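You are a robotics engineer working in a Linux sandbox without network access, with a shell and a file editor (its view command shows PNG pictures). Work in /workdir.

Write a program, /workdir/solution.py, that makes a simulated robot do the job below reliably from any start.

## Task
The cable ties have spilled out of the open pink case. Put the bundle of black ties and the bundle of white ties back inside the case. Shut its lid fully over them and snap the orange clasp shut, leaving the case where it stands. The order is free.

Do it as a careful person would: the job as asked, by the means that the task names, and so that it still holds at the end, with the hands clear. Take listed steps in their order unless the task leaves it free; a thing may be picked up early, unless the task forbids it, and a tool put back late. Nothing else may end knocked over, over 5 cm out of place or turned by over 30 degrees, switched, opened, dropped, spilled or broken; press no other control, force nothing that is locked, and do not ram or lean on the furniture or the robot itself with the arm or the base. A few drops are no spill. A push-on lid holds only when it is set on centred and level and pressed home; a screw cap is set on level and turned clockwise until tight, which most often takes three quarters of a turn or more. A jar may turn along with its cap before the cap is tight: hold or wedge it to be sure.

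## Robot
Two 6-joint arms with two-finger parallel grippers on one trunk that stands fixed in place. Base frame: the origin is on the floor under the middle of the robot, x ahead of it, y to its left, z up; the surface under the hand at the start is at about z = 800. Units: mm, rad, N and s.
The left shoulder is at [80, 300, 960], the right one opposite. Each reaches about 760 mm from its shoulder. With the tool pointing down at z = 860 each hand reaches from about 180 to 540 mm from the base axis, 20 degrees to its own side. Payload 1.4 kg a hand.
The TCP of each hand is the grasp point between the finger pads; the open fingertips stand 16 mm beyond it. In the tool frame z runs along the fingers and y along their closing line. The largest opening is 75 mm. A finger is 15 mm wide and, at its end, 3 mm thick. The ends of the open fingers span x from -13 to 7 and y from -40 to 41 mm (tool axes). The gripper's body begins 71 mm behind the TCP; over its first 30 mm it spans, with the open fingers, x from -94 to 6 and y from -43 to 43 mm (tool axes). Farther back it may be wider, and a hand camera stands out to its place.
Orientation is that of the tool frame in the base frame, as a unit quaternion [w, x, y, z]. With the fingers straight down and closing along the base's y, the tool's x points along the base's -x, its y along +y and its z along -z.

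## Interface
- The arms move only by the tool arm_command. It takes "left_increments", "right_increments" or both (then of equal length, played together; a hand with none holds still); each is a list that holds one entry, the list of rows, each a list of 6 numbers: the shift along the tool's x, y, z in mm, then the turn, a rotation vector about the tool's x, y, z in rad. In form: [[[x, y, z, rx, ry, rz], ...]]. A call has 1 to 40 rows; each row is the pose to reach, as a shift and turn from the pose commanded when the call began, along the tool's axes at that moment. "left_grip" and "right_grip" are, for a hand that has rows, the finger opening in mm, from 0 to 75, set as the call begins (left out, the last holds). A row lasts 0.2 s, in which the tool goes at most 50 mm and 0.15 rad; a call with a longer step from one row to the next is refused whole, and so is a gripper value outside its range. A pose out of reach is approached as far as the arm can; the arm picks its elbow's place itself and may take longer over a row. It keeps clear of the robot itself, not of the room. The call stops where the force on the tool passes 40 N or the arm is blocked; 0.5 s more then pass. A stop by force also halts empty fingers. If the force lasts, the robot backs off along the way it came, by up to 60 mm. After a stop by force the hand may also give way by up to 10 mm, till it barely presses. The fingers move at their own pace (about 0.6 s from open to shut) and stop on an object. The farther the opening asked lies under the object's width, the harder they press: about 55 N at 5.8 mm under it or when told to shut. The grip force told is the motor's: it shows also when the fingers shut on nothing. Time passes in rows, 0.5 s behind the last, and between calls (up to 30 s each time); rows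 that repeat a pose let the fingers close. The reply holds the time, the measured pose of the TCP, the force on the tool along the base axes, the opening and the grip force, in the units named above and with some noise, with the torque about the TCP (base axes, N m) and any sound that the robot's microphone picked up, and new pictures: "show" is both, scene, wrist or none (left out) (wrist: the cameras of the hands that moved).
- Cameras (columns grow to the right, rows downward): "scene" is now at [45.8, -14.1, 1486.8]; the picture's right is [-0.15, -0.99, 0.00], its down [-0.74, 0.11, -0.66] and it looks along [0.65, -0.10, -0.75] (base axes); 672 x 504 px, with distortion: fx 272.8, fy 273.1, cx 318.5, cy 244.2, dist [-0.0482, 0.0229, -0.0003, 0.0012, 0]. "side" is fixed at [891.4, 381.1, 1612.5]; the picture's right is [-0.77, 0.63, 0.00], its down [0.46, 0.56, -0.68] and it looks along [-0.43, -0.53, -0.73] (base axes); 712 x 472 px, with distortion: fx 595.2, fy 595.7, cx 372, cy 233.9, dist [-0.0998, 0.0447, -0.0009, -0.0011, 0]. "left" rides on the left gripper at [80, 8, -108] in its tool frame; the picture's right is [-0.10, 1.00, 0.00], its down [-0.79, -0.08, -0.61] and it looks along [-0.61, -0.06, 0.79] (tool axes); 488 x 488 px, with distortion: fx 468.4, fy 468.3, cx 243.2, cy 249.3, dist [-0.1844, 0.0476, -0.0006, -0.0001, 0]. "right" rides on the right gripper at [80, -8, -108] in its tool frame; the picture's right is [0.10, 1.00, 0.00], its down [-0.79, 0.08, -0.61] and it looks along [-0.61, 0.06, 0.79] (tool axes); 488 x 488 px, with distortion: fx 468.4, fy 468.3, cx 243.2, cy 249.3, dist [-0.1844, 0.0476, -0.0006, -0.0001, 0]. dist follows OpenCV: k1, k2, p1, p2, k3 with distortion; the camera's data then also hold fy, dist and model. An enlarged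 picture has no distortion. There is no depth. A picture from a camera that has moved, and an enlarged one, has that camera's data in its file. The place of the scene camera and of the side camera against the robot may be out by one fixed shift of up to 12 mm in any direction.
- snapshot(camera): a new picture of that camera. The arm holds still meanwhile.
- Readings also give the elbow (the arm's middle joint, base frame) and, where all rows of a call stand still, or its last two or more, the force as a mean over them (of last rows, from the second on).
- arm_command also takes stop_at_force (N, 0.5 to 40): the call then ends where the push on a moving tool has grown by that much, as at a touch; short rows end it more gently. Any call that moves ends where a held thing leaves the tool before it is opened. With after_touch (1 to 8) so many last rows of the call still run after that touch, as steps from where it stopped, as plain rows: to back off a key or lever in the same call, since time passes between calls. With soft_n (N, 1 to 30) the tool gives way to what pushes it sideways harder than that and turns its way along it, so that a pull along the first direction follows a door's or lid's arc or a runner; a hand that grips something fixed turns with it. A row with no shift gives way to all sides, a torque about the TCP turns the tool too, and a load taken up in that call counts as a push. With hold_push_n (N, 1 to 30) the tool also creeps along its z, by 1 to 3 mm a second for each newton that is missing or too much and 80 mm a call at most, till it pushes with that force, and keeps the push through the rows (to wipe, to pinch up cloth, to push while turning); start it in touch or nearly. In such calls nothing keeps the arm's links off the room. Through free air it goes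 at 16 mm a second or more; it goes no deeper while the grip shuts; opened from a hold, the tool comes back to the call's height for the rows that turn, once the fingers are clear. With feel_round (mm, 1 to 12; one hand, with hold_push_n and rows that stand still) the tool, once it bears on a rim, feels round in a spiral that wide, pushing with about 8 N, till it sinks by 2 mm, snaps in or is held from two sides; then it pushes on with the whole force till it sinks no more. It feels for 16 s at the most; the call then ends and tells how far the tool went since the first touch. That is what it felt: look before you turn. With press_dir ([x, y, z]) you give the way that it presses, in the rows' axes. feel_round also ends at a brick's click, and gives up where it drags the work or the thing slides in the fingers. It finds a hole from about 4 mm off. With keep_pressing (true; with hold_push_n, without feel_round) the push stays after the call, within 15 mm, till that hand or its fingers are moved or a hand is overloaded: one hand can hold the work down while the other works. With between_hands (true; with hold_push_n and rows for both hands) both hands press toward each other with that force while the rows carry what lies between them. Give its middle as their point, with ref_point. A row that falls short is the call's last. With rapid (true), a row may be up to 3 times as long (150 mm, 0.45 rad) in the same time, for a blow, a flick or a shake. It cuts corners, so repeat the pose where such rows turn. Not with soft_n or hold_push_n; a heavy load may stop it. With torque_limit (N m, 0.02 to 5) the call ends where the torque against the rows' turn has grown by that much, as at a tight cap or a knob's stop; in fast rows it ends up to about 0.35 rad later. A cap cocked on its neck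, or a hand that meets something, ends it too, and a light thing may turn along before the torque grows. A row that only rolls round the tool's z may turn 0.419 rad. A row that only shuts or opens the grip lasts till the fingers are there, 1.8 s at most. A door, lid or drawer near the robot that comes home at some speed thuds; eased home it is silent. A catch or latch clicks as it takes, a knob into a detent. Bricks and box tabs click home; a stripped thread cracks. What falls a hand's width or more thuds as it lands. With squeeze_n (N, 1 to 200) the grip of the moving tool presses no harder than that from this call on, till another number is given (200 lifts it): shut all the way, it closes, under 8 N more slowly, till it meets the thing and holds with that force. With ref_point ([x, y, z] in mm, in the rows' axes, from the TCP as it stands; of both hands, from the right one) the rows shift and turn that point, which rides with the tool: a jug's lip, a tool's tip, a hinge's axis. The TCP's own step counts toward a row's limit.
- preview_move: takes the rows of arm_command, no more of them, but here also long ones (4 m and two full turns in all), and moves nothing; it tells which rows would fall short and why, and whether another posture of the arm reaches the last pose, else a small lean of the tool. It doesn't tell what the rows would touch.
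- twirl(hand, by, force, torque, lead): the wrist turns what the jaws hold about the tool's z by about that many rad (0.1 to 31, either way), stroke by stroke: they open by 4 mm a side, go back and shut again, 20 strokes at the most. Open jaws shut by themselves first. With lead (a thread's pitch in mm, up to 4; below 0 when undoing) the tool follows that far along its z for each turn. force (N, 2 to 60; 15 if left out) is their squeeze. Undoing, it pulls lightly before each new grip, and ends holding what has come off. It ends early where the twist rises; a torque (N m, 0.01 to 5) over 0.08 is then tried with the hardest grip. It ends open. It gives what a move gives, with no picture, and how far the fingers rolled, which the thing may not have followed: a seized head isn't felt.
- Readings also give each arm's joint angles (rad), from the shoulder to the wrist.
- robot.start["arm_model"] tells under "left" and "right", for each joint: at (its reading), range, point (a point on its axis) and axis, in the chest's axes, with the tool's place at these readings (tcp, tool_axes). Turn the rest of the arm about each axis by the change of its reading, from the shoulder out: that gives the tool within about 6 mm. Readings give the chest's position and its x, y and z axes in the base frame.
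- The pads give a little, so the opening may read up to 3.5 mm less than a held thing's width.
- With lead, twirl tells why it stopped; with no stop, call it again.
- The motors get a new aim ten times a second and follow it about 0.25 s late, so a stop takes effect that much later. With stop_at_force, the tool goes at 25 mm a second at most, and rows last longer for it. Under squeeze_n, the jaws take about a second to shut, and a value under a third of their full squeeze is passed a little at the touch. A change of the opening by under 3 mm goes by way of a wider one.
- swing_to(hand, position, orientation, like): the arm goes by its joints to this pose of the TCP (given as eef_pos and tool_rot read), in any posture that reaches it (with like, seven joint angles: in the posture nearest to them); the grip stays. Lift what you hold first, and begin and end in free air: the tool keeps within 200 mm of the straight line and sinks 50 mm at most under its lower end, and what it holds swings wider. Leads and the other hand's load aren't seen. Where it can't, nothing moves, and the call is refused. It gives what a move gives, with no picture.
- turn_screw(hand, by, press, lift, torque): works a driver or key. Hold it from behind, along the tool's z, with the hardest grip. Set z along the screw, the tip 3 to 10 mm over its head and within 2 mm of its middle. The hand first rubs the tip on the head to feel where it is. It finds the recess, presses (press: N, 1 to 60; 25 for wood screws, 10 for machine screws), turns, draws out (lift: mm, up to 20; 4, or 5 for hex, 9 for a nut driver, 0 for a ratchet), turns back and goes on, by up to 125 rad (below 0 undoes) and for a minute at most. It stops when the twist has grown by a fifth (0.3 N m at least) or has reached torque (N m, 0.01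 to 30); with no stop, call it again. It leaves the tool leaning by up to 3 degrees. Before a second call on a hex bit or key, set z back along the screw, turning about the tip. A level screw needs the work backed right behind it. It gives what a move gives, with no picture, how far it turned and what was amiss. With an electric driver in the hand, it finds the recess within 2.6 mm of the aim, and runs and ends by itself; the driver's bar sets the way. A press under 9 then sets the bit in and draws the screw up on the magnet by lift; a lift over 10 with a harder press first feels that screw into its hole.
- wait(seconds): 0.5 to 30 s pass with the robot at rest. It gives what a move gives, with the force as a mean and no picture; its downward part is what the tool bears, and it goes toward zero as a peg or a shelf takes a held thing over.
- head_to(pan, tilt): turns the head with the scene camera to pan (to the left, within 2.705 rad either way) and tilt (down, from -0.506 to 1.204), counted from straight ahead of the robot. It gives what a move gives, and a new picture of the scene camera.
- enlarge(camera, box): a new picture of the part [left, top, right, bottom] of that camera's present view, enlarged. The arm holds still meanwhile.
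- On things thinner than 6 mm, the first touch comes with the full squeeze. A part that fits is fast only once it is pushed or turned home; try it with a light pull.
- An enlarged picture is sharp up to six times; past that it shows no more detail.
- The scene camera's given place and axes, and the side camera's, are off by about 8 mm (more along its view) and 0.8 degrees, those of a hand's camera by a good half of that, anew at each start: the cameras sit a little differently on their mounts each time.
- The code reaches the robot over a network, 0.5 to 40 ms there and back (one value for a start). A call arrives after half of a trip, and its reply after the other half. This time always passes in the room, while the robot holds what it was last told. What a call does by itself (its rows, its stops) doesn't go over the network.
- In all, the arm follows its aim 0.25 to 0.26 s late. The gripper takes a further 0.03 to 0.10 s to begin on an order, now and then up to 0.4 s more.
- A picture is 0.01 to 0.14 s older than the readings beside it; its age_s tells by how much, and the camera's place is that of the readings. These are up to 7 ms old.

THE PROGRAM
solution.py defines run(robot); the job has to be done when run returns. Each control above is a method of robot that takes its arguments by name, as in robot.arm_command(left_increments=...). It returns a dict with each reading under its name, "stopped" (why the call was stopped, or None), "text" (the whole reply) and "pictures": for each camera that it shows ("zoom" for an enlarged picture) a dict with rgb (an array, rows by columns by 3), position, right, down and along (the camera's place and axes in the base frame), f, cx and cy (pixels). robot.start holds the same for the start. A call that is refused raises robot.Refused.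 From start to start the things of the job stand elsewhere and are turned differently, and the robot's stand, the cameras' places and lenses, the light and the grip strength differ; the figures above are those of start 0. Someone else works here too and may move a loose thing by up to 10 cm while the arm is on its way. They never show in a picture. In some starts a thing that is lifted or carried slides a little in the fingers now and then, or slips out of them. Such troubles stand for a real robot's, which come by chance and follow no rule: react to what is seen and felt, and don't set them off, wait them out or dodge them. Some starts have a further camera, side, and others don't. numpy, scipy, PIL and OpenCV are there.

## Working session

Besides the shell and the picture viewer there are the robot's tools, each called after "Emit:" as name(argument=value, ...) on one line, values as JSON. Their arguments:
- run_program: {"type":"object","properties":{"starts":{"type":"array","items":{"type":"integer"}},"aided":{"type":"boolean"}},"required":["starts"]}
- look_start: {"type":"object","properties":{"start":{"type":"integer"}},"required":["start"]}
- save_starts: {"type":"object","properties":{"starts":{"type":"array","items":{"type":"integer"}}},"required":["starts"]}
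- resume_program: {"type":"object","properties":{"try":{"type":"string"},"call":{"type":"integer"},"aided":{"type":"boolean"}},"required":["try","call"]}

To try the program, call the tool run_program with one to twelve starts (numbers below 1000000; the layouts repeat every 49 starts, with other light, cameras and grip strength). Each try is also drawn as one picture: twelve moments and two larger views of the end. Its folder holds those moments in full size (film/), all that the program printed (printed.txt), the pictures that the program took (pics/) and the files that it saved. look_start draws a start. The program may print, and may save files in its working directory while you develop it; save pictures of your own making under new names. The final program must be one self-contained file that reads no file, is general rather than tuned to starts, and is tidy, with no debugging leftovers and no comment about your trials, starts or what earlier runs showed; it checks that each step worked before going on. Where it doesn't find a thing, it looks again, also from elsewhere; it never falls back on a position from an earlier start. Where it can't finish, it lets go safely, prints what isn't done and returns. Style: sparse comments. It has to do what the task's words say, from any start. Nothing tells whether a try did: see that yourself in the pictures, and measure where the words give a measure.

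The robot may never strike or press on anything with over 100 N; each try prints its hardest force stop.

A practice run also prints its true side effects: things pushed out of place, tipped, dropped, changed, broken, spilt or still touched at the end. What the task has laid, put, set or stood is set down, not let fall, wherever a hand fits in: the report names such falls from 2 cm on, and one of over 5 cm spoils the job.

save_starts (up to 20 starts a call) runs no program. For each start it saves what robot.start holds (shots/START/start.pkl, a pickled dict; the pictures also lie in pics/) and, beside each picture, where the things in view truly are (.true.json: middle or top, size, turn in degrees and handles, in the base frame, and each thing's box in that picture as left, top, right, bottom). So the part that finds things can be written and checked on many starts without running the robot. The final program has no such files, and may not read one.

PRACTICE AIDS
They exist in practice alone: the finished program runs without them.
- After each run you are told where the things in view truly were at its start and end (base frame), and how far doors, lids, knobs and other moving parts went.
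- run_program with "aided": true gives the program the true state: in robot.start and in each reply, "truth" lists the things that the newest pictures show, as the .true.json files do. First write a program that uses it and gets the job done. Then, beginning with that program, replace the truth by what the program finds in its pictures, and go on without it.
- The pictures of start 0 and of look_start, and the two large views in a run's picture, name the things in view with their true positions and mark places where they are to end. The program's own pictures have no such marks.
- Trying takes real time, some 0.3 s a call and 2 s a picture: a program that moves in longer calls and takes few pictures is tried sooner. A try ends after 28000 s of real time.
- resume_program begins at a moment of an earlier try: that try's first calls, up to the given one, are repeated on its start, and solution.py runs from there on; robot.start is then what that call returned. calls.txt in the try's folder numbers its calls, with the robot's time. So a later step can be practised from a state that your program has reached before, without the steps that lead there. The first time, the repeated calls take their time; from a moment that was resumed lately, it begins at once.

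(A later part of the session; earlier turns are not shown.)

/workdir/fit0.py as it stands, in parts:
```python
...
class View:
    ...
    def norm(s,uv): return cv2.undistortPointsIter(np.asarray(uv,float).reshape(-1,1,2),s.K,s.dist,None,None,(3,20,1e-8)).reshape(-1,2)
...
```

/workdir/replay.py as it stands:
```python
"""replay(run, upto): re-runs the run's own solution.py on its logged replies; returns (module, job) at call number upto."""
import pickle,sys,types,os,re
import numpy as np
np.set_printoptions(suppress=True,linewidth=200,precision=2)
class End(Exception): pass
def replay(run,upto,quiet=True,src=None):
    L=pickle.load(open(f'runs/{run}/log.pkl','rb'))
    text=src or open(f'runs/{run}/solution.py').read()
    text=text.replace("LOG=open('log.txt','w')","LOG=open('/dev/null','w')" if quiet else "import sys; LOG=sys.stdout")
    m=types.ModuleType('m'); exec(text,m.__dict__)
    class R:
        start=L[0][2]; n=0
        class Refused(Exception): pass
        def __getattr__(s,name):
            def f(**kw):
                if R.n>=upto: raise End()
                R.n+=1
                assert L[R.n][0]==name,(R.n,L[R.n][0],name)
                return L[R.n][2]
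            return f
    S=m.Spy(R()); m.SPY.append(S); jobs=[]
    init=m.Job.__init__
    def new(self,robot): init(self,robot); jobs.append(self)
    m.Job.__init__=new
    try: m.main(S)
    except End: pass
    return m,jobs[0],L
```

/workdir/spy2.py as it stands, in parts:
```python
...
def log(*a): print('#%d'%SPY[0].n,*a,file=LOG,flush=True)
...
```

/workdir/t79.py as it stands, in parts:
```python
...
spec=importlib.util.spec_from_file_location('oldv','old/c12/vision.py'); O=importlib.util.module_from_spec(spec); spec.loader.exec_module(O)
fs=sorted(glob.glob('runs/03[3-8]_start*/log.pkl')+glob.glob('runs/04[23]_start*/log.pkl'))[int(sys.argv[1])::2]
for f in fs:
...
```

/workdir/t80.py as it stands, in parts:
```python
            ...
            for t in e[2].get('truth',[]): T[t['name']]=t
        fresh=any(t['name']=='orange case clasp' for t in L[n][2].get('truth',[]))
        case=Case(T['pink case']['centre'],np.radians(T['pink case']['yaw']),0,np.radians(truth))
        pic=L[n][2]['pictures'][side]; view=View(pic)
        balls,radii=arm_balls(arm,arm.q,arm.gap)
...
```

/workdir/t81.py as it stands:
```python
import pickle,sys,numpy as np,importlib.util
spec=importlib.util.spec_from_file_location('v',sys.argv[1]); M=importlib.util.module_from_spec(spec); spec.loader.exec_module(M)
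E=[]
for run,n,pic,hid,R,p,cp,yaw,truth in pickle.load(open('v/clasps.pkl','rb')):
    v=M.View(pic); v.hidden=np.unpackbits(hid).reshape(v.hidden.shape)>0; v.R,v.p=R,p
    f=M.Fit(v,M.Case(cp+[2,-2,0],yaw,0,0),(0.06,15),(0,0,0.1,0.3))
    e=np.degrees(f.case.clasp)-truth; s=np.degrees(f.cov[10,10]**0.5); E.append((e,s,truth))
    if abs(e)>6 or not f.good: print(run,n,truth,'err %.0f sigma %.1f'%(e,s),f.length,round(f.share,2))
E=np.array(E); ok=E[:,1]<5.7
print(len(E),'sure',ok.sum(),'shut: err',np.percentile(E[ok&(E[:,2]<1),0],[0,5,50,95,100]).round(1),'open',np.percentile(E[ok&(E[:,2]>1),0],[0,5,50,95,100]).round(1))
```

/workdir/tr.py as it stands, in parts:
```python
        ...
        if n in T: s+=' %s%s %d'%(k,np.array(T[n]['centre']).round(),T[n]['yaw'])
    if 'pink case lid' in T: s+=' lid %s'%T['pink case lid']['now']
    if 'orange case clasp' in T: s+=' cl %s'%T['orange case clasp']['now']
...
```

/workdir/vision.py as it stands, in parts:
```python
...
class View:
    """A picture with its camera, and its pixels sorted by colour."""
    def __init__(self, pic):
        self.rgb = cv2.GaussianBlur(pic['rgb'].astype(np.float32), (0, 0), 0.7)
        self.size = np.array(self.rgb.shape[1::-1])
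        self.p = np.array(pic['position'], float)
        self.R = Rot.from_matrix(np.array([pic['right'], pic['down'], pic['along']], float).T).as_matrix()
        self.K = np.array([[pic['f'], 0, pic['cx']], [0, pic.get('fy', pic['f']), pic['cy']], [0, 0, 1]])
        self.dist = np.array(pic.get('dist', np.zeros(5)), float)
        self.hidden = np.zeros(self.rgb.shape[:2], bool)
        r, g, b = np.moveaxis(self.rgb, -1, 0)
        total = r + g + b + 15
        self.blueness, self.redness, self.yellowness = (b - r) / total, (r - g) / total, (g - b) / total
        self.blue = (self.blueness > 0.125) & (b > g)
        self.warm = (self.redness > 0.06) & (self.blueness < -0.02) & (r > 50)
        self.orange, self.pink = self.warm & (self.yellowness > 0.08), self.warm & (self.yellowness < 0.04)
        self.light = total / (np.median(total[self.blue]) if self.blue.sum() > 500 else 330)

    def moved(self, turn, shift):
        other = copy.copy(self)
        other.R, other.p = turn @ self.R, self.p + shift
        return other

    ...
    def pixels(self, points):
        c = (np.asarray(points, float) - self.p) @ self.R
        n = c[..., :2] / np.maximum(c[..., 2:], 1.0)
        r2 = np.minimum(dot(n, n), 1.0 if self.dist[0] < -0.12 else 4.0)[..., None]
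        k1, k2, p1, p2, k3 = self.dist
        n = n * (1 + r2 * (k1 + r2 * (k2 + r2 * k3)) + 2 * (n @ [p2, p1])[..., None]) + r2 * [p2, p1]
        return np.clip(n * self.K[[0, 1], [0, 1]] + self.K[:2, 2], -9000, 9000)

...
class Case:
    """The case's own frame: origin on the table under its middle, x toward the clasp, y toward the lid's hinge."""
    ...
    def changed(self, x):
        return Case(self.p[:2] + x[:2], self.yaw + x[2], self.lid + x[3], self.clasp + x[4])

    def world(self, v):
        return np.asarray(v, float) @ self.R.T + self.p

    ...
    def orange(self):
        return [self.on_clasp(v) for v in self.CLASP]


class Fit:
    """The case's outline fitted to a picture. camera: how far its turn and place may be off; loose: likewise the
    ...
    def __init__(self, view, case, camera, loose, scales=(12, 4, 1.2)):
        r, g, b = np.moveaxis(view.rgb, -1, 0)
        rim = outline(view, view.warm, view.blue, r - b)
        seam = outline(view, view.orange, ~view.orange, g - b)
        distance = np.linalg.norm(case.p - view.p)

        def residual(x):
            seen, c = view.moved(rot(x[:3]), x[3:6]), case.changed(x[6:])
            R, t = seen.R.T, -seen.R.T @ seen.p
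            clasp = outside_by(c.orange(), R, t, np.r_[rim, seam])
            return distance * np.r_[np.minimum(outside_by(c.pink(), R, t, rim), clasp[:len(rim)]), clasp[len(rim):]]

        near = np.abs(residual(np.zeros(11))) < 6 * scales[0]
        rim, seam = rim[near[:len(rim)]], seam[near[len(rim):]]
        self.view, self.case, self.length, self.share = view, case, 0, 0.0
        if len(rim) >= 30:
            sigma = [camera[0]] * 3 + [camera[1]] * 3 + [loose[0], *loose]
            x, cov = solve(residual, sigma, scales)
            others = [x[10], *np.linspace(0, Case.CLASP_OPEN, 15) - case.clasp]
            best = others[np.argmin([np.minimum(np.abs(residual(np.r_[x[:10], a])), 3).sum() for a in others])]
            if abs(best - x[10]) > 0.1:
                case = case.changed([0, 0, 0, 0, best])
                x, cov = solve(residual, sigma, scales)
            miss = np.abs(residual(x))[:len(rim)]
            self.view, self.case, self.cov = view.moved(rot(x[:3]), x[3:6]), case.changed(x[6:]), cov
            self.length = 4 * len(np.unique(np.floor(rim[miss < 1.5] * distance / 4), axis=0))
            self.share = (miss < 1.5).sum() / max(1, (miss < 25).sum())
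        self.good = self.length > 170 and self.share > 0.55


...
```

View /workdir/v/pic.png

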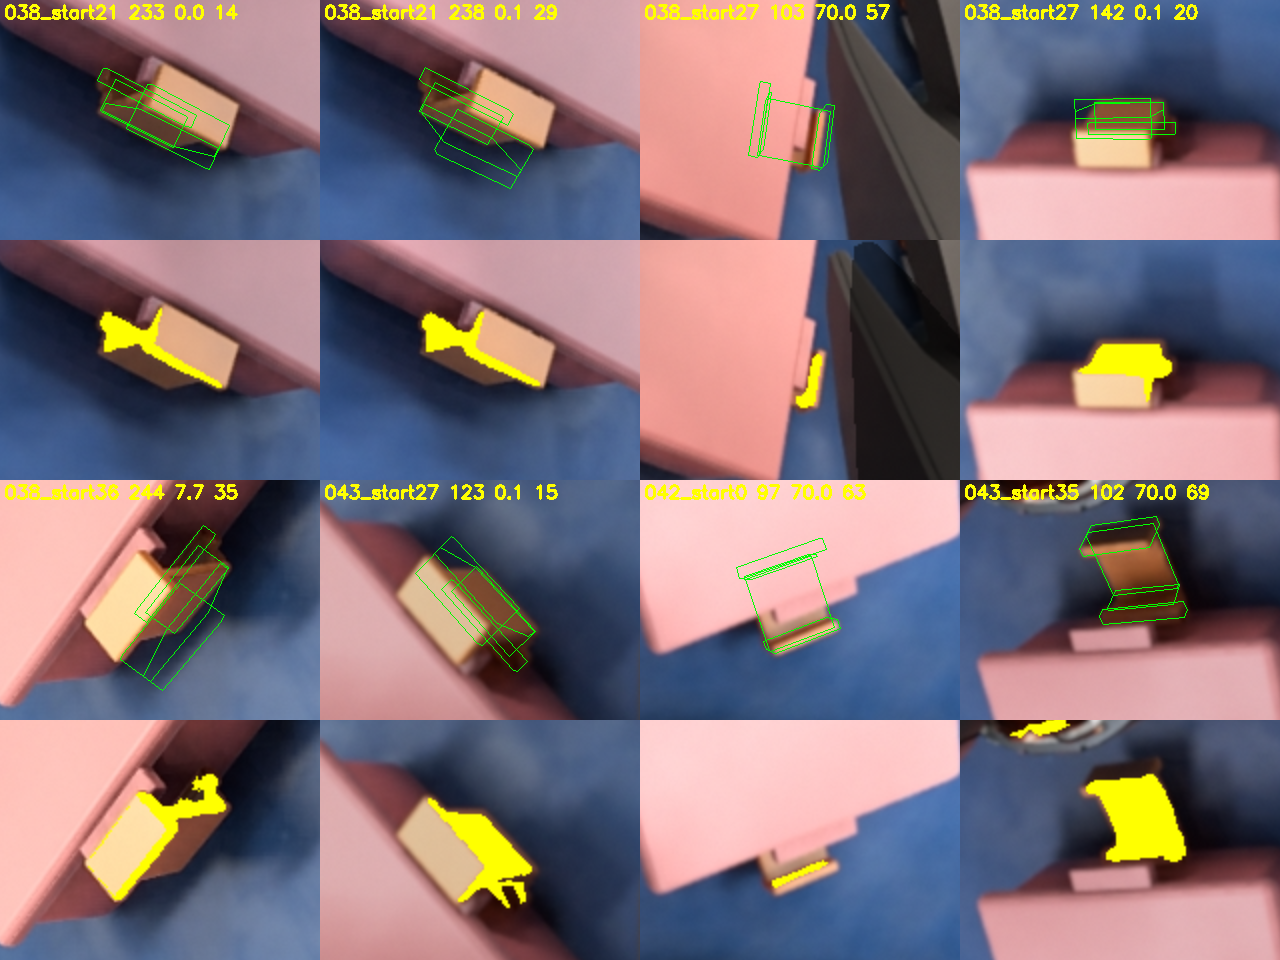

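```bash
cd /workdir && export OMP_NUM_THREADS=1; for k in 0.33 0.45; do python3 - $k <<'EOF'
import sys
s=open('/workdir/vision.py').read()
old=s[s.index("        self.warm = "):s.index("        self.light = ")]
new='''        self.orange = (self.blueness < -0.06) & (self.redness > 0.03) & (self.yellowness > %s * self.redness) & (r > 50)
        self.warm = (self.redness > 0.06) & (self.blueness < -0.02) & (r > 50) | self.orange
        self.pink = self.warm & (self.yellowness < 0.04)
'''%sys.argv[1]
open(f'/tmp/v_{sys.argv[1]}.py','w').write(s.replace(old,new))
EOF
done; (python3 t81.py /tmp/v_0.33.py > /tmp/a.txt & python3 t81.py /tmp/v_0.45.py > /tmp/b.txt; wait); cat /tmp/a.txt; echo; cat /tmp/b.txt
```

```text
042_start23 105 70.0 err 6 sigma 1.8 368 1.0
043_start40 211 0.0 err -20 sigma 1.1 312 0.96
285 sure 285 shut: err [-20.4  -0.7   0.9   1.9   2.2] open [-5.  -2.3  0.7  2.5  6.3]

038_start27 103 70.0 err -13 sigma 2.6 592 0.85
042_start0 97 70.0 err -8 sigma 2.7 372 1.0
042_start23 105 70.0 err 6 sigma 2.3 368 1.0
043_start44 125 70.0 err -7 sigma 4.1 492 1.0
285 sure 284 shut: err [-5.9 -0.8  1.   2.   2.3] open [-12.8  -2.1   0.8   2.5   6.4]
```

```bash
cd /workdir && export OMP_NUM_THREADS=1; sed 's/0.45 \* self.redness/0.42 * self.redness/' /tmp/v_0.45.py > vision.py; cat > t83.py <<'EOF'
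import pickle,glob,sys,importlib.util,numpy as np
spec=importlib.util.spec_from_file_location('v',sys.argv[1]); M=importlib.util.module_from_spec(spec); spec.loader.exec_module(M)
E=[]
for f in sorted(glob.glob('runs/03[3-8]_start*/log.pkl')+glob.glob('runs/04[23]_start*/log.pkl')):
    L=pickle.load(open(f,'rb')); T={}; sight=None
    for n,(name,kw,o) in enumerate(L):
        for t in o.get('truth',[]): T[t['name']]=t
        if name!='enlarge' or 'orange case clasp' not in T: continue
        lid,cl=T['pink case lid']['now'],T['orange case clasp']['now']
        case=M.Case(T['pink case']['centre'],np.radians(T['pink case']['yaw']),np.radians(lid),np.radians(cl))
        if sight and lid>100: continue
        raw=M.View(o['pictures']['zoom'])
        if not sight:
            fit=M.Fit(raw,case,(0.012,9),(30,0.3,0.2,0.3),(15,5,1.2)); sight=fit.view.R@raw.R.T,fit.view.p-raw.p; off=fit.case.p-case.p
        else: fit=M.Fit(raw.moved(*sight),case.changed([*off[:2],0,0,0]),(0,0),(20,0.1,0.15,0.3),(15,5,1.2))
        e=[np.degrees(fit.case.lid)-lid,np.degrees(fit.case.clasp)-cl,np.linalg.norm(fit.case.p-case.p-off),fit.length,fit.share,lid,cl]; E.append(e)
        if abs(e[0])>2 and lid<1 or abs(e[1])>(3 if cl<3 else 8) or fit.share<0.85: print(f[5:-8],n,np.round(e,2))
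E=np.array(E); np.set_printoptions(suppress=True,precision=2)
print(len(E)); print(np.percentile(E[E[:,6]<3][:,:5],[0,5,50,95,100],axis=0)); print(np.percentile(E[E[:,6]>3][:,:5],[0,5,50,95,100],axis=0))
EOF
sed -i '1a np.set_printoptions(suppress=True,precision=2)' t83.py; (python3 t83.py /tmp/v_old.py > /tmp/a.txt & python3 t83.py vision.py > /tmp/b.txt; wait); cat /tmp/a.txt; echo; cat /tmp/b.txt; python3 t81.py vision.py
```

```text
033_start1 93 [-16.11   0.09  18.86 196.     0.22  47.4   61.3 ]
033_start1 95 [-14.5    0.06  12.84 192.     0.24  47.4   61.3 ]
033_start1 97 [ -8.97   0.     9.01 236.     0.31  47.4   61.3 ]
038_start60 4 [  -0.18    8.51    0.   1016.      1.    110.     70.  ]
242
[[ -0.65  -1.82   0.06 368.     0.92]
 [ -0.41  -1.54   0.14 530.6    0.93]
 [  0.07   0.82   0.48 616.     0.99]
 [  1.13   1.55   0.98 660.     1.  ]
 [  1.83   2.26   1.53 680.     1.  ]]
[[ -16.11   -3.91    0.    192.      0.22]
 [  -0.93   -1.32    0.    562.8     0.97]
 [   0.04    0.57    0.25  680.      0.99]
 [   0.76    4.97    0.84 1006.6     1.  ]
 [   0.97    8.51   18.86 1104.      1.  ]]

033_start1 93 [-16.27   0.07  18.97 196.     0.22  47.4   61.3 ]
033_start1 95 [-14.56   0.06  12.93 184.     0.23  47.4   61.3 ]
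033_start1 97 [ -9.09   0.     9.16 236.     0.31  47.4   61.3 ]
037_start10 123 [  0.23  10.95   0.44 540.     0.93  -0.     0.  ]
038_start60 4 [  -0.15    8.13    0.   1004.      0.99  110.     70.  ]
242
[[ -0.57  -2.     0.09 372.     0.93]
 [ -0.39  -1.47   0.17 538.2    0.93]
 [  0.07   0.81   0.47 620.     0.99]
 [  1.25   1.55   0.94 656.     1.  ]
 [  1.97  10.95   1.9  680.     1.  ]]
[[ -16.27   -3.91    0.    184.      0.22]
 [  -0.87   -1.24    0.    569.4     0.98]
 [   0.04    0.56    0.24  684.      0.99]
 [   0.88    4.4     0.84 1012.      1.  ]
 [   1.11    8.13   18.97 1104.      1.  ]]
038_start67 141 0.0 err -6 sigma 0.7 364 0.95
042_start0 97 70.0 err -7 sigma 2.9 368 1.0
042_start23 116 70.0 err -7 sigma 3.2 340 1.0
043_start44 125 70.0 err -9 sigma 2.7 492 1.0
285 sure 284 shut: err [-6.  -0.4  1.   1.9  2.3] open [-8.7 -2.3  0.8  2.5  6. ]
```

```bash
cd /workdir && cat > t84.py <<'EOF'
import pickle,sys,numpy as np
from vision import *
L=pickle.load(open('runs/037_start10/log.pkl','rb')); o=L[123][2]; T={t['name']:t for t in o['truth']}
v=View(o['pictures']['zoom']); case=Case(T['pink case']['centre'],np.radians(T['pink case']['yaw']),0,0)
f=Fit(v,case,(0.012,9),(30,0.3,0.2,0.3),(15,5,1.2)); print(np.degrees(f.case.clasp))
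c=f.view.pixels(f.case.world([108,0,30])).astype(int); im=o['pictures']['zoom']['rgb'][...,::-1].copy(); im2=im.copy(); im2[v.orange]=(0,255,255)
r=[cv2.resize(a[c[1]-50:c[1]+50,c[0]-60:c[0]+60],None,fx=4,fy=4) for a in (im,im2)]
for s in f.case.orange(): cv2.polylines(r[0],[cv2.convexHull(((f.view.pixels(s)-c+[60,50])*4).astype(np.int32))],True,(0,255,0),1)
cv2.imwrite('v/pic.png',np.hstack(r))
EOF
python3 t84.py
```

```text
11.21315615583051
```

View /workdir/v/pic.png

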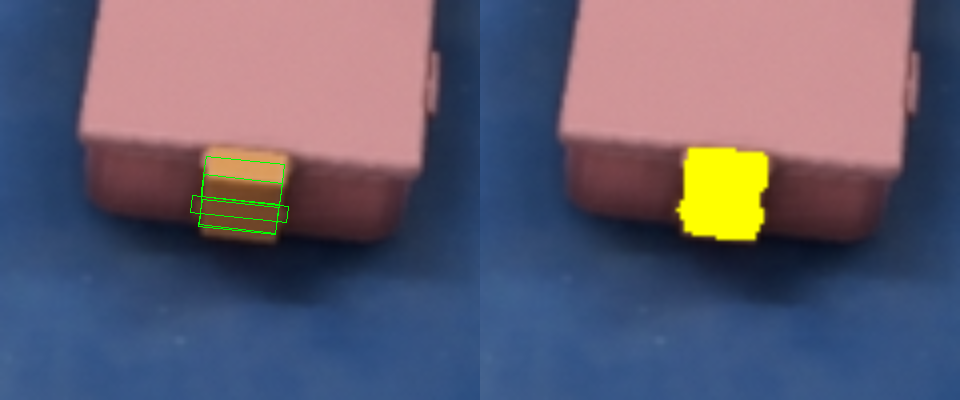

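```bash
cd /workdir && export OMP_NUM_THREADS=1; sed -i 's/seam = outline(view, view.orange, ~view.orange, g - b)/seam = outline(view, view.orange, ~view.orange \& ~view.blue, g - b)/' vision.py; (python3 t83.py vision.py > /tmp/a.txt & python3 t81.py vision.py > /tmp/b.txt; wait); cat /tmp/a.txt /tmp/b.txt; for s in 46 40; do sed -n '/ lid /,$p' runs/043_start$s/log.txt | grep -E "hook|share|clasp [0-9]" | cut -c1-130; echo; done
```

```text
033_start1 93 [-16.27   0.07  18.97 196.     0.22  47.4   61.3 ]
033_start1 95 [-14.56   0.06  12.93 184.     0.23  47.4   61.3 ]
033_start1 97 [ -9.09   0.     9.16 236.     0.31  47.4   61.3 ]
038_start60 4 [  -0.19    8.88    0.   1004.      0.99  110.     70.  ]
242
[[ -0.65  -2.     0.09 376.     0.93]
 [ -0.4   -1.47   0.15 536.     0.93]
 [  0.06   0.82   0.49 620.     0.99]
 [  1.11   1.51   0.93 656.     1.  ]
 [  1.9    2.25   1.75 684.     1.  ]]
[[ -16.27   -3.91    0.    184.      0.22]
 [  -0.94   -1.19    0.    569.4     0.97]
 [   0.04    0.54    0.24  682.      0.99]
 [   0.82    4.98    0.84 1010.2     1.  ]
 [   1.07    8.88   18.97 1104.      1.  ]]
043_start40 171 23.8 err -8 sigma 2.0 200 0.92
285 sure 284 shut: err [-3.9 -0.3  1.   2.   2.6] open [-7.5 -1.5  0.9  2.8  5.8]
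#86 lid 0.6563094038474365 case d[0. 0. 0.] dyaw -1.0 tilt 0 lid -0.0 clasp 70.0
#86 share 18 right [-70.04   0.29   0.56  -0.01  -0.98]
#92 share 18 right [-56.32  -0.03   0.54  -0.07  -1.6 ]
#101 clasp 1.3 72.69314561430622 case d[ 0. -1.  0.] dyaw -1.0 tilt 0 lid -0.0 clasp 70.0
#101 hook [12.    0.2  -0.45 -0.06 -0.12  8.02] 16 1.9120165404998017
#110 clasp 1.08 60.97891825861574 case d[ 0. -1.  0.] dyaw -1.0 tilt 0 lid -0.0 clasp 58.0
#110 hook [12.    0.22 -0.46 -0.02 -0.2   9.66] 13 1.6942153680967804
#122 clasp 1.08 56.741398246694 case d[ 0. -1.  0.] dyaw -1.0 tilt 0 lid -0.0 clasp 54.4
#122 hook [12.    0.22 -0.47 -0.01  0.05 11.  ] 19 1.6189748425770778
#131 clasp 0.93 53.79608345789874 case d[ 1. -1.  0.] dyaw -1.0 tilt 0 lid -0.0 clasp 50.9
#131 hook [12.    0.26 -0.45 -0.03 -0.09 11.  ] 27 1.553160673480379
#142 clasp 0.9 40.99864474961658 case d[ 1. -1.  0.] dyaw -1.0 tilt 0 lid -0.0 clasp 40.6
#142 hook [12.    1.02 -0.36 -0.29  1.13  7.78] 15 1.2973580938107518
#151 clasp 0.66 26.87099144413377 case d[ 2. -1.  0.] dyaw 0.0 tilt 0 lid -0.0 clasp 24.9
#151 hook [12.    1.05 -0.37 -0.27  0.72  7.92] 13 1.250001959538148
#163 clasp 0.7 17.788082515323627 case d[ 3. -1.  0.] dyaw 0.0 tilt 0 lid -0.0 clasp 15.6
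#163 hook [12.    1.06 -0.35 -0.25  1.06  8.5 ] 12 1.197265793240065
#177 clasp in survey 11.643889864697341 case d[ 4. -1.  0.] dyaw 1.0 tilt 0 lid -0.0 clasp 11.7
#177 share 17 right [-31.71  -0.     0.58  -0.01  -1.51]
#185 clasp 0.84 13.035065650425699 case d[ 5. -2.  0.] dyaw 1.0 tilt 0 lid -0.0 clasp 11.7
#185 hook [12.    0.27 -0.39  0.23  0.04 11.  ] 2 0.779854524739555
#193 clasp 0.68 1.973059653626543 case d[ 5. -2.  0.] dyaw 0.0 tilt 0 lid -0.0 clasp 0.1
#198 clasp in survey 0.8035917969018297 case d[ 5. -2.  0.] dyaw 1.0 tilt 0 lid -0.0 clasp 0.1

#104 lid -0.2146144702438559 case d[0. 0. 0.] dyaw 0.0 tilt 0 lid -0.0 clasp 70.0
#104 slide [-84.1 -12.6   0. ] case d[0. 0. 0.] dyaw 0.0 tilt 0 lid -0.0 clasp 70.0
#114 slide [-16.6  -1.2   0. ] case d[-67. -12.   0.] dyaw 0.0 tilt 0 lid -0.0 clasp 70.0
#123 slide [-15.6  -1.    0. ] case d[-68. -12.   0.] dyaw 0.0 tilt 0 lid -0.0 clasp 70.0
#133 share 17 left [-29.78   0.36   0.02   0.02   0.45]
#142 clasp 2.29 71.08416923054996 case d[-77. -14.   0.] dyaw 0.0 tilt 0 lid -0.0 clasp 70.0
#142 hook [ 6.98  1.1   0.03 -1.7  -0.79 11.  ] 16 0.7329716147230934
#151 clasp 1.66 42.73200197499789 case d[-78. -15.   0.] dyaw 0.0 tilt 0 lid -0.0 clasp 43.1
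#151 hook [ 8.58  1.1  -0.03 -1.87 -0.63 11.  ] 12 0.6250739335637081
#162 clasp 1.61 31.624891764711123 case d[-79. -15.   0.] dyaw 0.0 tilt 0 lid -0.0 clasp 31.0
#162 hook [ 8.93  1.1  -0.05 -1.9  -0.77 11.  ] 11 0.5321311249376003
#171 clasp 1.63 23.67939692871077 case d[-80. -15.   0.] dyaw 0.0 tilt 0 lid -0.0 clasp 23.8
#171 hook [10.96  1.1  -0.03 -1.9  -0.56 11.  ] 17 0.4931593317216626
#180 clasp 1.37 18.05300526665879 case d[-80. -16.   0.] dyaw 0.0 tilt 0 lid -0.0 clasp 17.7
#180 hook [12.    1.09 -0.   -1.85 -0.66 11.  ] 23 0.4932075944993628
#189 clasp 1.43 10.73481171554805 case d[-81. -15.   0.] dyaw 0.0 tilt 0 lid -0.0 clasp 10.8
#194 clasp in survey 10.208265669221545 case d[-81. -15.   0.] dyaw 0.0 tilt 0 lid -0.0 clasp 10.8
#194 share 9 right [-77.4   24.73   1.2   -0.22   1.88]
#202 clasp 1.21 11.15222912909503 case d[-81. -15.   0.] dyaw 0.0 tilt 0 lid -0.0 clasp 10.8
#202 hook [12.    0.58  0.04 -0.04  0.45 10.83] 2 0.7963610776809175
#211 clasp 2.83 0.973631303863671 case d[-82. -16.   0.] dyaw 0.0 tilt 0 lid -0.0 clasp 0.0
#216 clasp in survey -0.7724364687048271 case d[-82. -16.   0.] dyaw 0.0 tilt 0 lid -0.0 clasp 0.0
#216 slide [82.7 15.3  0. ] case d[-82. -16.   0.] dyaw 0.0 tilt 0 lid -0.0 clasp 0.0
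#227 slide [  8.8 -15.4   0. ] case d[-8. 16.  0.] dyaw -6.0 tilt 0 lid -0.0 clasp 0.0
```

```bash
cd /workdir && export OMP_NUM_THREADS=1; cat t65.py t66.py; (python3 t65.py 043_start46 165 >/dev/null & python3 t65.py 043_start40 190 > /dev/null; wait); python3 t66.py 043_start46 101 152; echo; python3 t66.py 043_start40 142 171
```

```text
from replay import *
import sys,time
t=time.time()
run,upto=sys.argv[1],int(sys.argv[2])
src=open(f'runs/{run}/solution.py').read()
src=src.replace("            self.sent = part[-1]\n","            self.sent = part[-1]\n            REC.append((SPY[0].n,self.side,self.pose(self.aim),self.pose(),self.errors.copy(),self.q.copy(),self.aim.copy(),copy.copy(JOB[0].world.case)))\n").replace("SPY=[]","SPY=[];REC=[];JOB=[]").replace("    job = Job(robot)\n","    job = Job(robot); JOB.append(job)\n")
m,job,L=replay(run,upto,src=src)
out=[(n,s,a,b,e,q,aim,c and (c.p,c.yaw,c.lid,c.clasp)) for n,s,a,b,e,q,aim,c in m.REC]
pickle.dump(out,open(f'v/rec_{run}.pkl','wb'))
print(time.time()-t)
import pickle,sys,numpy as np
from plan import *
np.set_printoptions(suppress=True,linewidth=220,precision=1)
run=sys.argv[1]
L=pickle.load(open(f'runs/{run}/log.pkl','rb'))
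for n,s,a,b,e,q,aim,c in pickle.load(open(f'v/rec_{run}.pkl','rb')):
    if int(sys.argv[2])<=n<=int(sys.argv[3]):
        case=Case(c[0],*c[1:]); T={t['name']:t for t in L[n][2]['truth']}
        print(n,s[0],'aim',case.local(a[0]+a[1]@TIP),'is',case.local(b[0]+b[1]@TIP),'z',b[1][:,2].round(2)*10,'q',np.degrees(q).round(),'case',T['pink case']['centre'][:2],T['orange case clasp']['now'],'F',L[n][2][s+'_contact_force'], 'err',np.degrees(e[:6]),e[6:11] if n%10==0 else '')
102 r aim [141.9 -10.1  46. ] is [139.3  -8.5  48. ] z [ 2.5 -3.9 -8.9] q [ 13.  59.  46.  70. 116.   4.] case [547.0, -127.0] 70.0 F [-11.0, -2.5, 0.7] err [ 0.7  0.2 -0.9 -4.  -0.6 -2.5] 
103 r aim [147.7  -6.7  18.8] is [145.9  -7.   20.4] z [ 2.5 -3.9 -8.9] q [ 12.  60.  51.  64. 116.   3.] case [547.0, -127.0] 70.0 F [0.6, -0.1, 1.9] err [ 0.7  0.2 -0.9 -4.  -0.6 -2.5] 
104 r aim [147.7  -6.7  18.8] is [146.9  -6.8  19.4] z [ 2.5 -3.9 -8.8] q [ 12.  60.  51.  63. 116.   3.] case [547.0, -127.0] 70.0 F [-0.4, 0.6, 1.4] err [ 0.7  0.2 -0.9 -4.  -0.6 -2.5] 
105 r aim [150.2  -5.2   7.1] is [149.5  -5.8   6.5] z [ 2.5 -3.9 -8.9] q [ 12.  61.  52.  62. 116.   3.] case [547.0, -127.0] 70.0 F [-1.4, 0.1, 1.3] err [ 0.7  0.2 -0.9 -4.  -0.6 -2.5] 
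106 r aim [125.6  -5.2  41.6] is [126.4  -8.7  35.6] z [ 2.4 -4.  -8.8] q [ 14.  63.  41.  72. 117.   5.] case [547.0, -127.0] 57.9 F [3.8, 0.7, -1.4] err [ 0.7  0.2 -0.9 -4.  -0.6 -2.5] 
107 r aim [118.  -13.4  74.4] is [117.7 -13.   74.8] z [ 2.4 -4.  -8.8] q [ 15.  63.  33.  81. 117.   7.] case [547.0, -127.0] 57.9 F [-0.6, -1.0, -1.2] err [ 0.7  0.2 -0.9 -4.  -0.6 -2.5] 
108 r aim [109.4 -48.2 109.6] is [109.9 -50.3 108.8] z [ 2.3 -2.4 -9.4] q [ 17.  45.  58.  73. 108. -31.] case [547.0, -127.0] 58.0 F [2.2, 2.2, 2.4] err [ 0.7  0.2 -0.9 -4.  -0.6 -2.5] 
111 r aim [141.1  -8.   52.2] is [140.   -7.8  54. ] z [ 2.6 -4.  -8.8] q [ 13.  58.  46.  70. 118.   6.] case [547.0, -127.0] 58.0 F [-11.2, -3.3, -1.1] err [ 0.7  0.2 -0.9 -4.1 -0.6 -2.5] 
112 r aim [147.1  -4.3  25.1] is [144.4  -5.5  25.3] z [ 2.6 -4.1 -8.8] q [ 12.  60.  50.  64. 118.   6.] case [547.0, -127.0] 58.0 F [4.1, 0.9, 1.9] err [ 0.7  0.2 -0.9 -4.1 -0.6 -2.5] 
113 r aim [147.1  -4.3  25.1] is [148.1  -5.3  23.8] z [ 2.6 -4.1 -8.8] q [ 12.  60.  50.  64. 118.   5.] case [547.0, -127.0] 58.0 F [-4.3, -1.5, 0.0] err [ 0.7  0.2 -0.9 -4.1 -0.6 -2.5] 
114 r aim [147.1  -4.3  25.1] is [146.9  -4.5  23.1] z [ 2.6 -4.1 -8.8] q [ 12.  60.  50.  64. 118.   5.] case [547.0, -127.0] 58.0 F [-5.3, -0.4, -0.4] err [ 0.7  0.2 -0.9 -4.1 -0.6 -2.5] 
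115 r aim [147.1  -4.3  25.1] is [147.9  -4.3  24.2] z [ 2.6 -4.1 -8.8] q [ 12.  61.  49.  65. 118.   5.] case [547.0, -127.0] 58.0 F [-7.1, -1.0, -0.2] err [ 0.7  0.2 -0.9 -4.1 -0.6 -2.5] 
116 r aim [149.7  -2.7  13.5] is [148.8  -2.3  15.6] z [ 2.6 -4.1 -8.7] q [ 12.  61.  51.  62. 118.   5.] case [547.0, -127.0] 58.0 F [0.2, 0.7, 1.2] err [ 0.7  0.2 -0.9 -4.1 -0.6 -2.5] 
117 r aim [149.7  -2.7  13.5] is [149.8  -1.9  14.2] z [ 2.6 -4.1 -8.7] q [ 12.  61.  51.  62. 118.   5.] case [547.0, -127.0] 58.0 F [3.3, 1.2, 1.2] err [ 0.7  0.2 -0.9 -4.1 -0.6 -2.5] 
118 r aim [125.1  -2.7  41.9] is [124.1  -4.3  36.7] z [ 2.5 -4.1 -8.8] q [ 14.  65.  38.  74. 118.   8.] case [547.0, -127.0] 54.3 F [6.1, 2.2, -0.5] err [ 0.7  0.2 -0.9 -4.1 -0.6 -2.5] 
119 r aim [115.6  -9.3  75.4] is [114.9  -5.8  80.8] z [ 2.8 -4.  -8.7] q [ 15.  63.  31.  81. 118.   9.] case [547.0, -127.0] 54.3 F [10.9, 2.5, 1.7] err [ 0.7  0.2 -0.9 -4.1 -0.6 -2.5] 
120 r aim [128.9 -90.7 169.9] is [127.9 -91.9 167.3] z [ 2.3 -3.1 -9.2] q [ 19.  34.  65.  79. 112. -35.] case [547.0, -127.0] 54.4 F [2.4, 0.6, 0.5] err [ 0.7  0.2 -0.9 -4.1 -0.6 -2.5] [ 1.1 -1.5 -6.9 -0.6 -0.8]
123 r aim [141.6  -7.   54.7] is [142.   -7.9  55.8] z [ 2.6 -4.1 -8.7] q [ 13.  59.  45.  71. 118.   7.] case [547.0, -127.0] 54.4 F [-0.6, -0.6, -0.8] err [ 0.7  0.1 -0.9 -4.1 -0.6 -2.4] 
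124 r aim [147.7  -3.2  27.6] is [146.   -2.5  27.4] z [ 2.7 -4.1 -8.7] q [ 12.  60.  50.  64. 118.   6.] case [547.0, -127.0] 54.4 F [-4.7, -0.3, 1.4] err [ 0.7  0.1 -0.9 -4.1 -0.6 -2.4] 
125 r aim [150.3  -1.6  16. ] is [148.6  -2.3  16.1] z [ 2.7 -4.1 -8.7] q [ 12.  60.  51.  62. 118.   6.] case [547.0, -127.0] 54.4 F [2.0, -0.1, 1.6] err [ 0.7  0.1 -0.9 -4.1 -0.6 -2.4] 
126 r aim [150.3  -1.6  16. ] is [150.4  -2.6  15.3] z [ 2.7 -4.1 -8.7] q [ 12.  61.  51.  62. 118.   5.] case [547.0, -127.0] 54.4 F [0.6, 0.4, 1.4] err [ 0.7  0.1 -0.9 -4.1 -0.6 -2.4] 
127 r aim [124.9  -1.6  42.1] is [124.8  -1.7  38.4] z [ 2.7 -4.1 -8.7] q [ 14.  64.  40.  72. 119.   9.] case [547.0, -127.0] 50.8 F [6.7, 2.7, -1.2] err [ 0.7  0.1 -0.9 -4.1 -0.6 -2.4] 
128 r aim [116.2  -7.   77. ] is [115.6  -9.1  69.5] z [ 2.5 -4.2 -8.7] q [ 16.  66.  28.  83. 119.  10.] case [547.0, -127.0] 50.8 F [3.0, 0.8, -1.9] err [ 0.7  0.1 -0.9 -4.1 -0.6 -2.4] 
129 r aim [102.4 -35.8 108.3] is [102.8 -35.4 107.3] z [ 2.  -2.1 -9.6] q [ 18.  51.  48.  79. 106. -39.] case [548.0, -127.0] 50.9 F [-2.7, 0.0, 0.8] err [ 0.7  0.1 -0.9 -4.1 -0.6 -2.4] 
132 r aim [141.5  -8.   56.1] is [140.8  -8.8  55.3] z [ 3.  -3.9 -8.7] q [ 13.  55.  53.  64. 117.   6.] case [548.0, -127.0] 50.9 F [-0.2, -0.4, 1.5] err [ 0.8  0.1 -0.9 -4.2 -0.6 -2.5] 
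133 r aim [147.3  -3.8  29. ] is [145.9  -4.9  27.3] z [ 3.  -3.9 -8.7] q [ 12.  57.  56.  59. 117.   5.] case [548.0, -127.0] 50.9 F [-9.7, -1.6, 0.1] err [ 0.8  0.1 -0.9 -4.2 -0.6 -2.5] 
134 r aim [147.3  -3.8  29. ] is [147.4  -4.9  27.3] z [ 3.  -3.9 -8.7] q [ 12.  57.  56.  59. 117.   5.] case [548.0, -127.0] 50.9 F [-7.4, -1.1, -0.3] err [ 0.8  0.1 -0.9 -4.2 -0.6 -2.5] 
135 r aim [147.3  -3.8  29. ] is [147.2  -3.8  27.8] z [ 3.  -3.9 -8.7] q [ 12.  57.  56.  59. 117.   5.] case [548.0, -127.0] 50.9 F [-3.0, -0.6, -0.4] err [ 0.8  0.1 -0.9 -4.2 -0.6 -2.5] 
136 r aim [149.8  -2.   17.4] is [150.5  -1.3  20. ] z [ 3.  -3.9 -8.7] q [ 11.  57.  57.  57. 117.   4.] case [548.0, -127.0] 50.9 F [-0.5, 0.4, 2.0] err [ 0.8  0.1 -0.9 -4.2 -0.6 -2.5] 
137 r aim [149.8  -2.   17.4] is [149.6  -2.   17.2] z [ 3.  -3.9 -8.7] q [ 12.  57.  57.  57. 117.   4.] case [548.0, -127.0] 50.9 F [-10.7, -3.6, 0.5] err [ 0.8  0.1 -0.9 -4.2 -0.6 -2.5] 
138 r aim [124.9  -2.   41.7] is [123.8  -2.7  37.8] z [ 3.  -4.  -8.7] q [ 14.  59.  48.  66. 118.   7.] case [548.0, -127.0] 40.6 F [6.2, 2.2, 0.2] err [ 0.8  0.1 -0.9 -4.2 -0.6 -2.5] 
139 r aim [115.6  -8.7  76.5] is [116.4  -9.6  70.6] z [ 2.8 -4.  -8.7] q [ 15.  59.  40.  75. 118.   9.] case [548.0, -127.0] 40.6 F [-1.6, -1.9, -2.0] err [ 0.8  0.1 -0.9 -4.2 -0.6 -2.5] 
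140 r aim [ 71.  -65.2  98.6] is [ 69.4 -67.8  96.9] z [ 1.   0.4 -9.9] q [11. 49. 50. 80. 90. 17.] case [548.0, -127.0] 40.6 F [13.9, 2.4, 2.4] err [ 0.8  0.1 -0.9 -4.2 -0.6 -2.5] [ 0.6 -1.6 -6.4 -0.4 -1.2]
143 r aim [134.6 -40.8  49.4] is [134.1 -41.1  47.6] z [ 8.4 -2.2 -5. ] q [ 16.  23. 130. -24. 118. -10.] case [548.0, -127.0] 40.7 F [0.4, 1.6, 2.9] err [ 0.7  0.1 -0.9 -4.2 -0.6 -2.5] 
144 r aim [138.4 -27.2  25.2] is [138.8 -28.5  23.5] z [ 8.4 -2.3 -5. ] q [ 15.  30. 128. -29. 117. -10.] case [548.0, -127.0] 40.7 F [-4.0, 0.4, 1.6] err [ 0.7  0.1 -0.9 -4.2 -0.6 -2.5] 
145 r aim [138.4 -27.2  25.2] is [138.2 -26.1  25.8] z [ 8.4 -2.3 -4.9] q [ 15.  30. 127. -29. 117. -10.] case [548.0, -127.0] 40.7 F [-1.9, 0.3, 1.7] err [ 0.7  0.1 -0.9 -4.2 -0.6 -2.5] 
146 r aim [140.  -21.4  14.9] is [139.8 -21.3  15.1] z [ 8.4 -2.3 -4.9] q [ 14.  32. 126. -30. 117. -10.] case [548.0, -127.0] 40.7 F [-2.8, 0.0, 3.0] err [ 0.7  0.1 -0.9 -4.2 -0.6 -2.5] 
147 r aim [130.9 -12.5  30.4] is [130.  -13.8  28.7] z [ 8.4 -2.3 -4.9] q [ 16.  31. 123. -26. 118. -10.] case [549.0, -127.0] 24.9 F [2.0, 1.5, -0.4] err [ 0.7  0.1 -0.9 -4.2 -0.6 -2.5] 
148 r aim [124.6 -33.2  63.3] is [123.3 -33.   64.8] z [ 8.5 -2.2 -4.9] q [ 17.  22. 127. -20. 118.  -9.] case [549.0, -127.0] 24.9 F [5.1, 0.8, -1.7] err [ 0.7  0.1 -0.9 -4.2 -0.6 -2.5] 
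149 r aim [111.2 -34.7 114.4] is [112.5 -34.5 117.2] z [ 2.  -1.7 -9.7] q [ 16.  48.  50.  78. 103. -44.] case [549.0, -127.0] 24.9 F [-13.8, -3.6, -3.1] err [ 0.7  0.1 -0.9 -4.2 -0.6 -2.5] 
152 r aim [132.4 -40.7  55.2] is [133.7 -41.3  54.2] z [ 8.5 -2.3 -4.7] q [ 16.  23. 130. -26. 118.  -9.] case [549.0, -127.0] 25.0 F [-0.6, 1.0, 1.8] err [ 0.7  0.1 -0.9 -4.1 -0.6 -2.5] 

143 l aim [131.9  39.1  40.8] is [132.3  39.   41.9] z [ 7.  -5.4 -4.6] q [31. 70. 55. -7. 84. 94.] case [548.0, -226.0] 70.0 F [1.5, -1.6, 3.2] err [ 0.1  0.2 -0.1 -1.   0.3 -0.8] 
144 l aim [137.7  25.6  17. ] is [137.1  26.   18.2] z [ 7.  -5.5 -4.5] q [31. 78. 45. -5. 84. 94.] case [548.0, -226.0] 70.0 F [-8.8, 6.1, 2.6] err [ 0.1  0.2 -0.1 -1.   0.3 -0.8] 
145 l aim [140.2  19.9   6.7] is [140.3  19.4   9.6] z [ 7.  -5.5 -4.5] q [31. 83. 38. -3. 84. 94.] case [548.0, -226.0] 70.0 F [-8.4, 5.0, 2.3] err [ 0.1  0.2 -0.1 -1.   0.3 -0.8] 
146 l aim [140.2  19.9   6.7] is [140.1  19.9   6.9] z [ 7.  -5.5 -4.5] q [31. 83. 38. -3. 84. 94.] case [548.0, -226.0] 70.0 F [2.3, -0.3, 0.3] err [ 0.1  0.2 -0.1 -1.   0.3 -0.8] 
147 l aim [123.4  11.4  38.3] is [122.1  15.9  21.8] z [ 6.9 -5.4 -4.8] q [33. 79. 41.  0. 86. 95.] case [547.0, -227.0] 44.2 F [4.1, -2.1, -2.9] err [ 0.1  0.2 -0.1 -1.   0.3 -0.8] 
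148 l aim [113.9  34.9  56.3] is [114.   35.5  52.7] z [ 7.  -5.4 -4.6] q [33. 67. 58. -7. 85. 95.] case [547.0, -227.0] 43.1 F [11.9, -7.5, -3.8] err [ 0.1  0.2 -0.1 -1.   0.3 -0.8] 
149 l aim [42.6 54.1 92.5] is [41.3 54.5 91. ] z [ 2.6 -7.4 -6.2] q [ 32.  68.  41.  27.  60. 103.] case [547.0, -227.0] 43.1 F [-7.8, 4.6, 1.3] err [ 0.1  0.2 -0.1 -1.   0.3 -0.8] 
152 l aim [131.6  37.6  52.4] is [132.1  37.7  55.3] z [ 6.7 -5.9 -4.5] q [ 30.  70.  55.  -7.  80. 104.] case [547.0, -227.0] 43.1 F [-0.1, 0.2, 2.0] err [ 0.1  0.2 -0.1 -0.8  0.3 -0.8] 
153 l aim [136.5  23.8  28.6] is [135.7  24.5  30.9] z [ 6.6 -6.  -4.5] q [ 31.  78.  45.  -5.  80. 104.] case [547.0, -227.0] 43.1 F [-9.7, 7.4, 2.2] err [ 0.1  0.2 -0.1 -0.8  0.3 -0.8] 
154 l aim [136.5  23.8  28.6] is [136.5  23.2  30.6] z [ 6.7 -6.  -4.5] q [ 31.  78.  44.  -4.  80. 104.] case [547.0, -227.0] 43.1 F [-15.1, 8.3, 2.3] err [ 0.1  0.2 -0.1 -0.8  0.3 -0.8] 
155 l aim [136.5  23.8  28.6] is [136.4  23.3  30.1] z [ 6.7 -6.  -4.5] q [ 31.  78.  44.  -4.  80. 104.] case [547.0, -227.0] 43.1 F [-5.3, 2.7, 1.9] err [ 0.1  0.2 -0.1 -0.8  0.3 -0.8] 
156 l aim [138.6  17.9  18.3] is [140.   17.2  20. ] z [ 6.7 -6.  -4.4] q [ 31.  83.  37.  -2.  80. 104.] case [547.0, -227.0] 43.1 F [-13.0, 8.1, 4.3] err [ 0.1  0.2 -0.1 -0.8  0.3 -0.8] 
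157 l aim [138.6  17.9  18.3] is [140.2  17.   22. ] z [ 6.7 -6.  -4.4] q [ 31.  83.  37.  -3.  80. 104.] case [547.0, -227.0] 43.1 F [4.4, -2.4, 0.4] err [ 0.1  0.2 -0.1 -0.8  0.3 -0.8] 
158 l aim [124.5   9.1  38.4] is [125.3  13.6  24.3] z [ 6.6 -5.8 -4.8] q [ 32.  81.  38.   1.  82. 105.] case [546.0, -228.0] 33.7 F [-5.6, 3.5, 0.6] err [ 0.1  0.2 -0.1 -0.8  0.3 -0.8] 
159 l aim [118.2  33.   58.8] is [118.3  34.7  53.7] z [ 6.6 -5.9 -4.6] q [ 32.  69.  57.  -7.  81. 104.] case [546.0, -227.0] 30.9 F [9.6, -6.7, -3.2] err [ 0.1  0.2 -0.1 -0.8  0.3 -0.8] 
160 l aim [ 50.6  53.3 107.2] is [ 49.3  53.3 109.4] z [ 2.8 -7.4 -6.1] q [ 31.  67.  40.  28.  60. 102.] case [546.0, -227.0] 31.0 F [4.5, -2.8, 1.9] err [ 0.1  0.2 -0.1 -0.8  0.3 -0.8] [0.3 0.7 2.5 6.3 0.2]
163 l aim [130.   36.8  57.6] is [128.9  36.1  59.5] z [ 6.5 -6.1 -4.5] q [ 30.  70.  55.  -7.  78. 105.] case [546.0, -227.0] 31.0 F [7.3, -2.6, -0.7] err [ 0.1  0.1 -0.1 -0.8  0.3 -0.9] 
164 l aim [134.6  22.9  33.8] is [135.1  24.2  35.1] z [ 6.5 -6.1 -4.5] q [ 30.  78.  44.  -4.  78. 105.] case [546.0, -227.0] 31.0 F [-10.1, 5.1, 2.6] err [ 0.1  0.1 -0.1 -0.8  0.3 -0.9] 
165 l aim [134.6  22.9  33.8] is [134.7  22.   34.9] z [ 6.5 -6.2 -4.5] q [ 31.  78.  43.  -3.  78. 105.] case [546.0, -227.0] 31.0 F [2.2, -0.6, -0.1] err [ 0.1  0.1 -0.1 -0.8  0.3 -0.9] 
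166 l aim [136.5  16.9  23.5] is [137.6  17.2  23.8] z [ 6.5 -6.2 -4.5] q [ 31.  83.  37.  -2.  78. 105.] case [546.0, -227.0] 31.0 F [-7.1, 4.8, 2.7] err [ 0.1  0.1 -0.1 -0.8  0.3 -0.9] 
167 l aim [124.7   8.5  38.2] is [125.7  11.7  28.7] z [ 6.4 -6.  -4.7] q [ 32.  81.  37.   1.  80. 106.] case [545.0, -227.0] 24.4 F [-2.5, 0.7, 0.4] err [ 0.1  0.1 -0.1 -0.8  0.3 -0.9] 
168 l aim [119.2  31.5  63.1] is [118.2  33.3  57.3] z [ 6.4 -6.1 -4.7] q [ 32.  69.  56.  -6.  79. 106.] case [545.0, -227.0] 23.8 F [11.3, -8.1, -3.4] err [ 0.1  0.1 -0.1 -0.8  0.3 -0.9] 
169 l aim [ 50.2  58.4 127.2] is [ 51.1  57.6 125. ] z [ 2.5 -7.7 -5.9] q [ 30.  67.  37.  31.  57. 101.] case [545.0, -227.0] 23.8 F [11.6, -7.1, -0.7] err [ 0.1  0.1 -0.1 -0.8  0.3 -0.9] 
```

```bash
cd /workdir && cat mkexp.py; ls exp*.py; sed -n '/^[0-9 ]*10[0-2]\b/p' runs/043_start46/calls.txt | cut -c1-200 | head; head -5 runs/043_start46/calls.txt | cut -c1-200
```

```text
import pickle,sys
L=pickle.load(open('runs/038_start36/log.pkl','rb'))
calls={i:(L[i][0],L[i][1]) for i in range(85,125)}
open('solution.py','w').write('CALLS='+repr(calls)+'\n'+open(sys.argv[1]).read())
exp1.py
exp10.py
exp11.py
exp12.py
exp13.py
exp2.py
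exp3.py
exp4.py
exp5.py
exp6.py
exp7.py
exp8.py
exp9.py
100 288.3 s wait
101 288.3 s snapshot
102 297.9 s arm_command
1 3.2 s arm_command
2 6.4 s arm_command
3 7.7 s head_to
4 7.7 s enlarge
5 20.9 s arm_command
```

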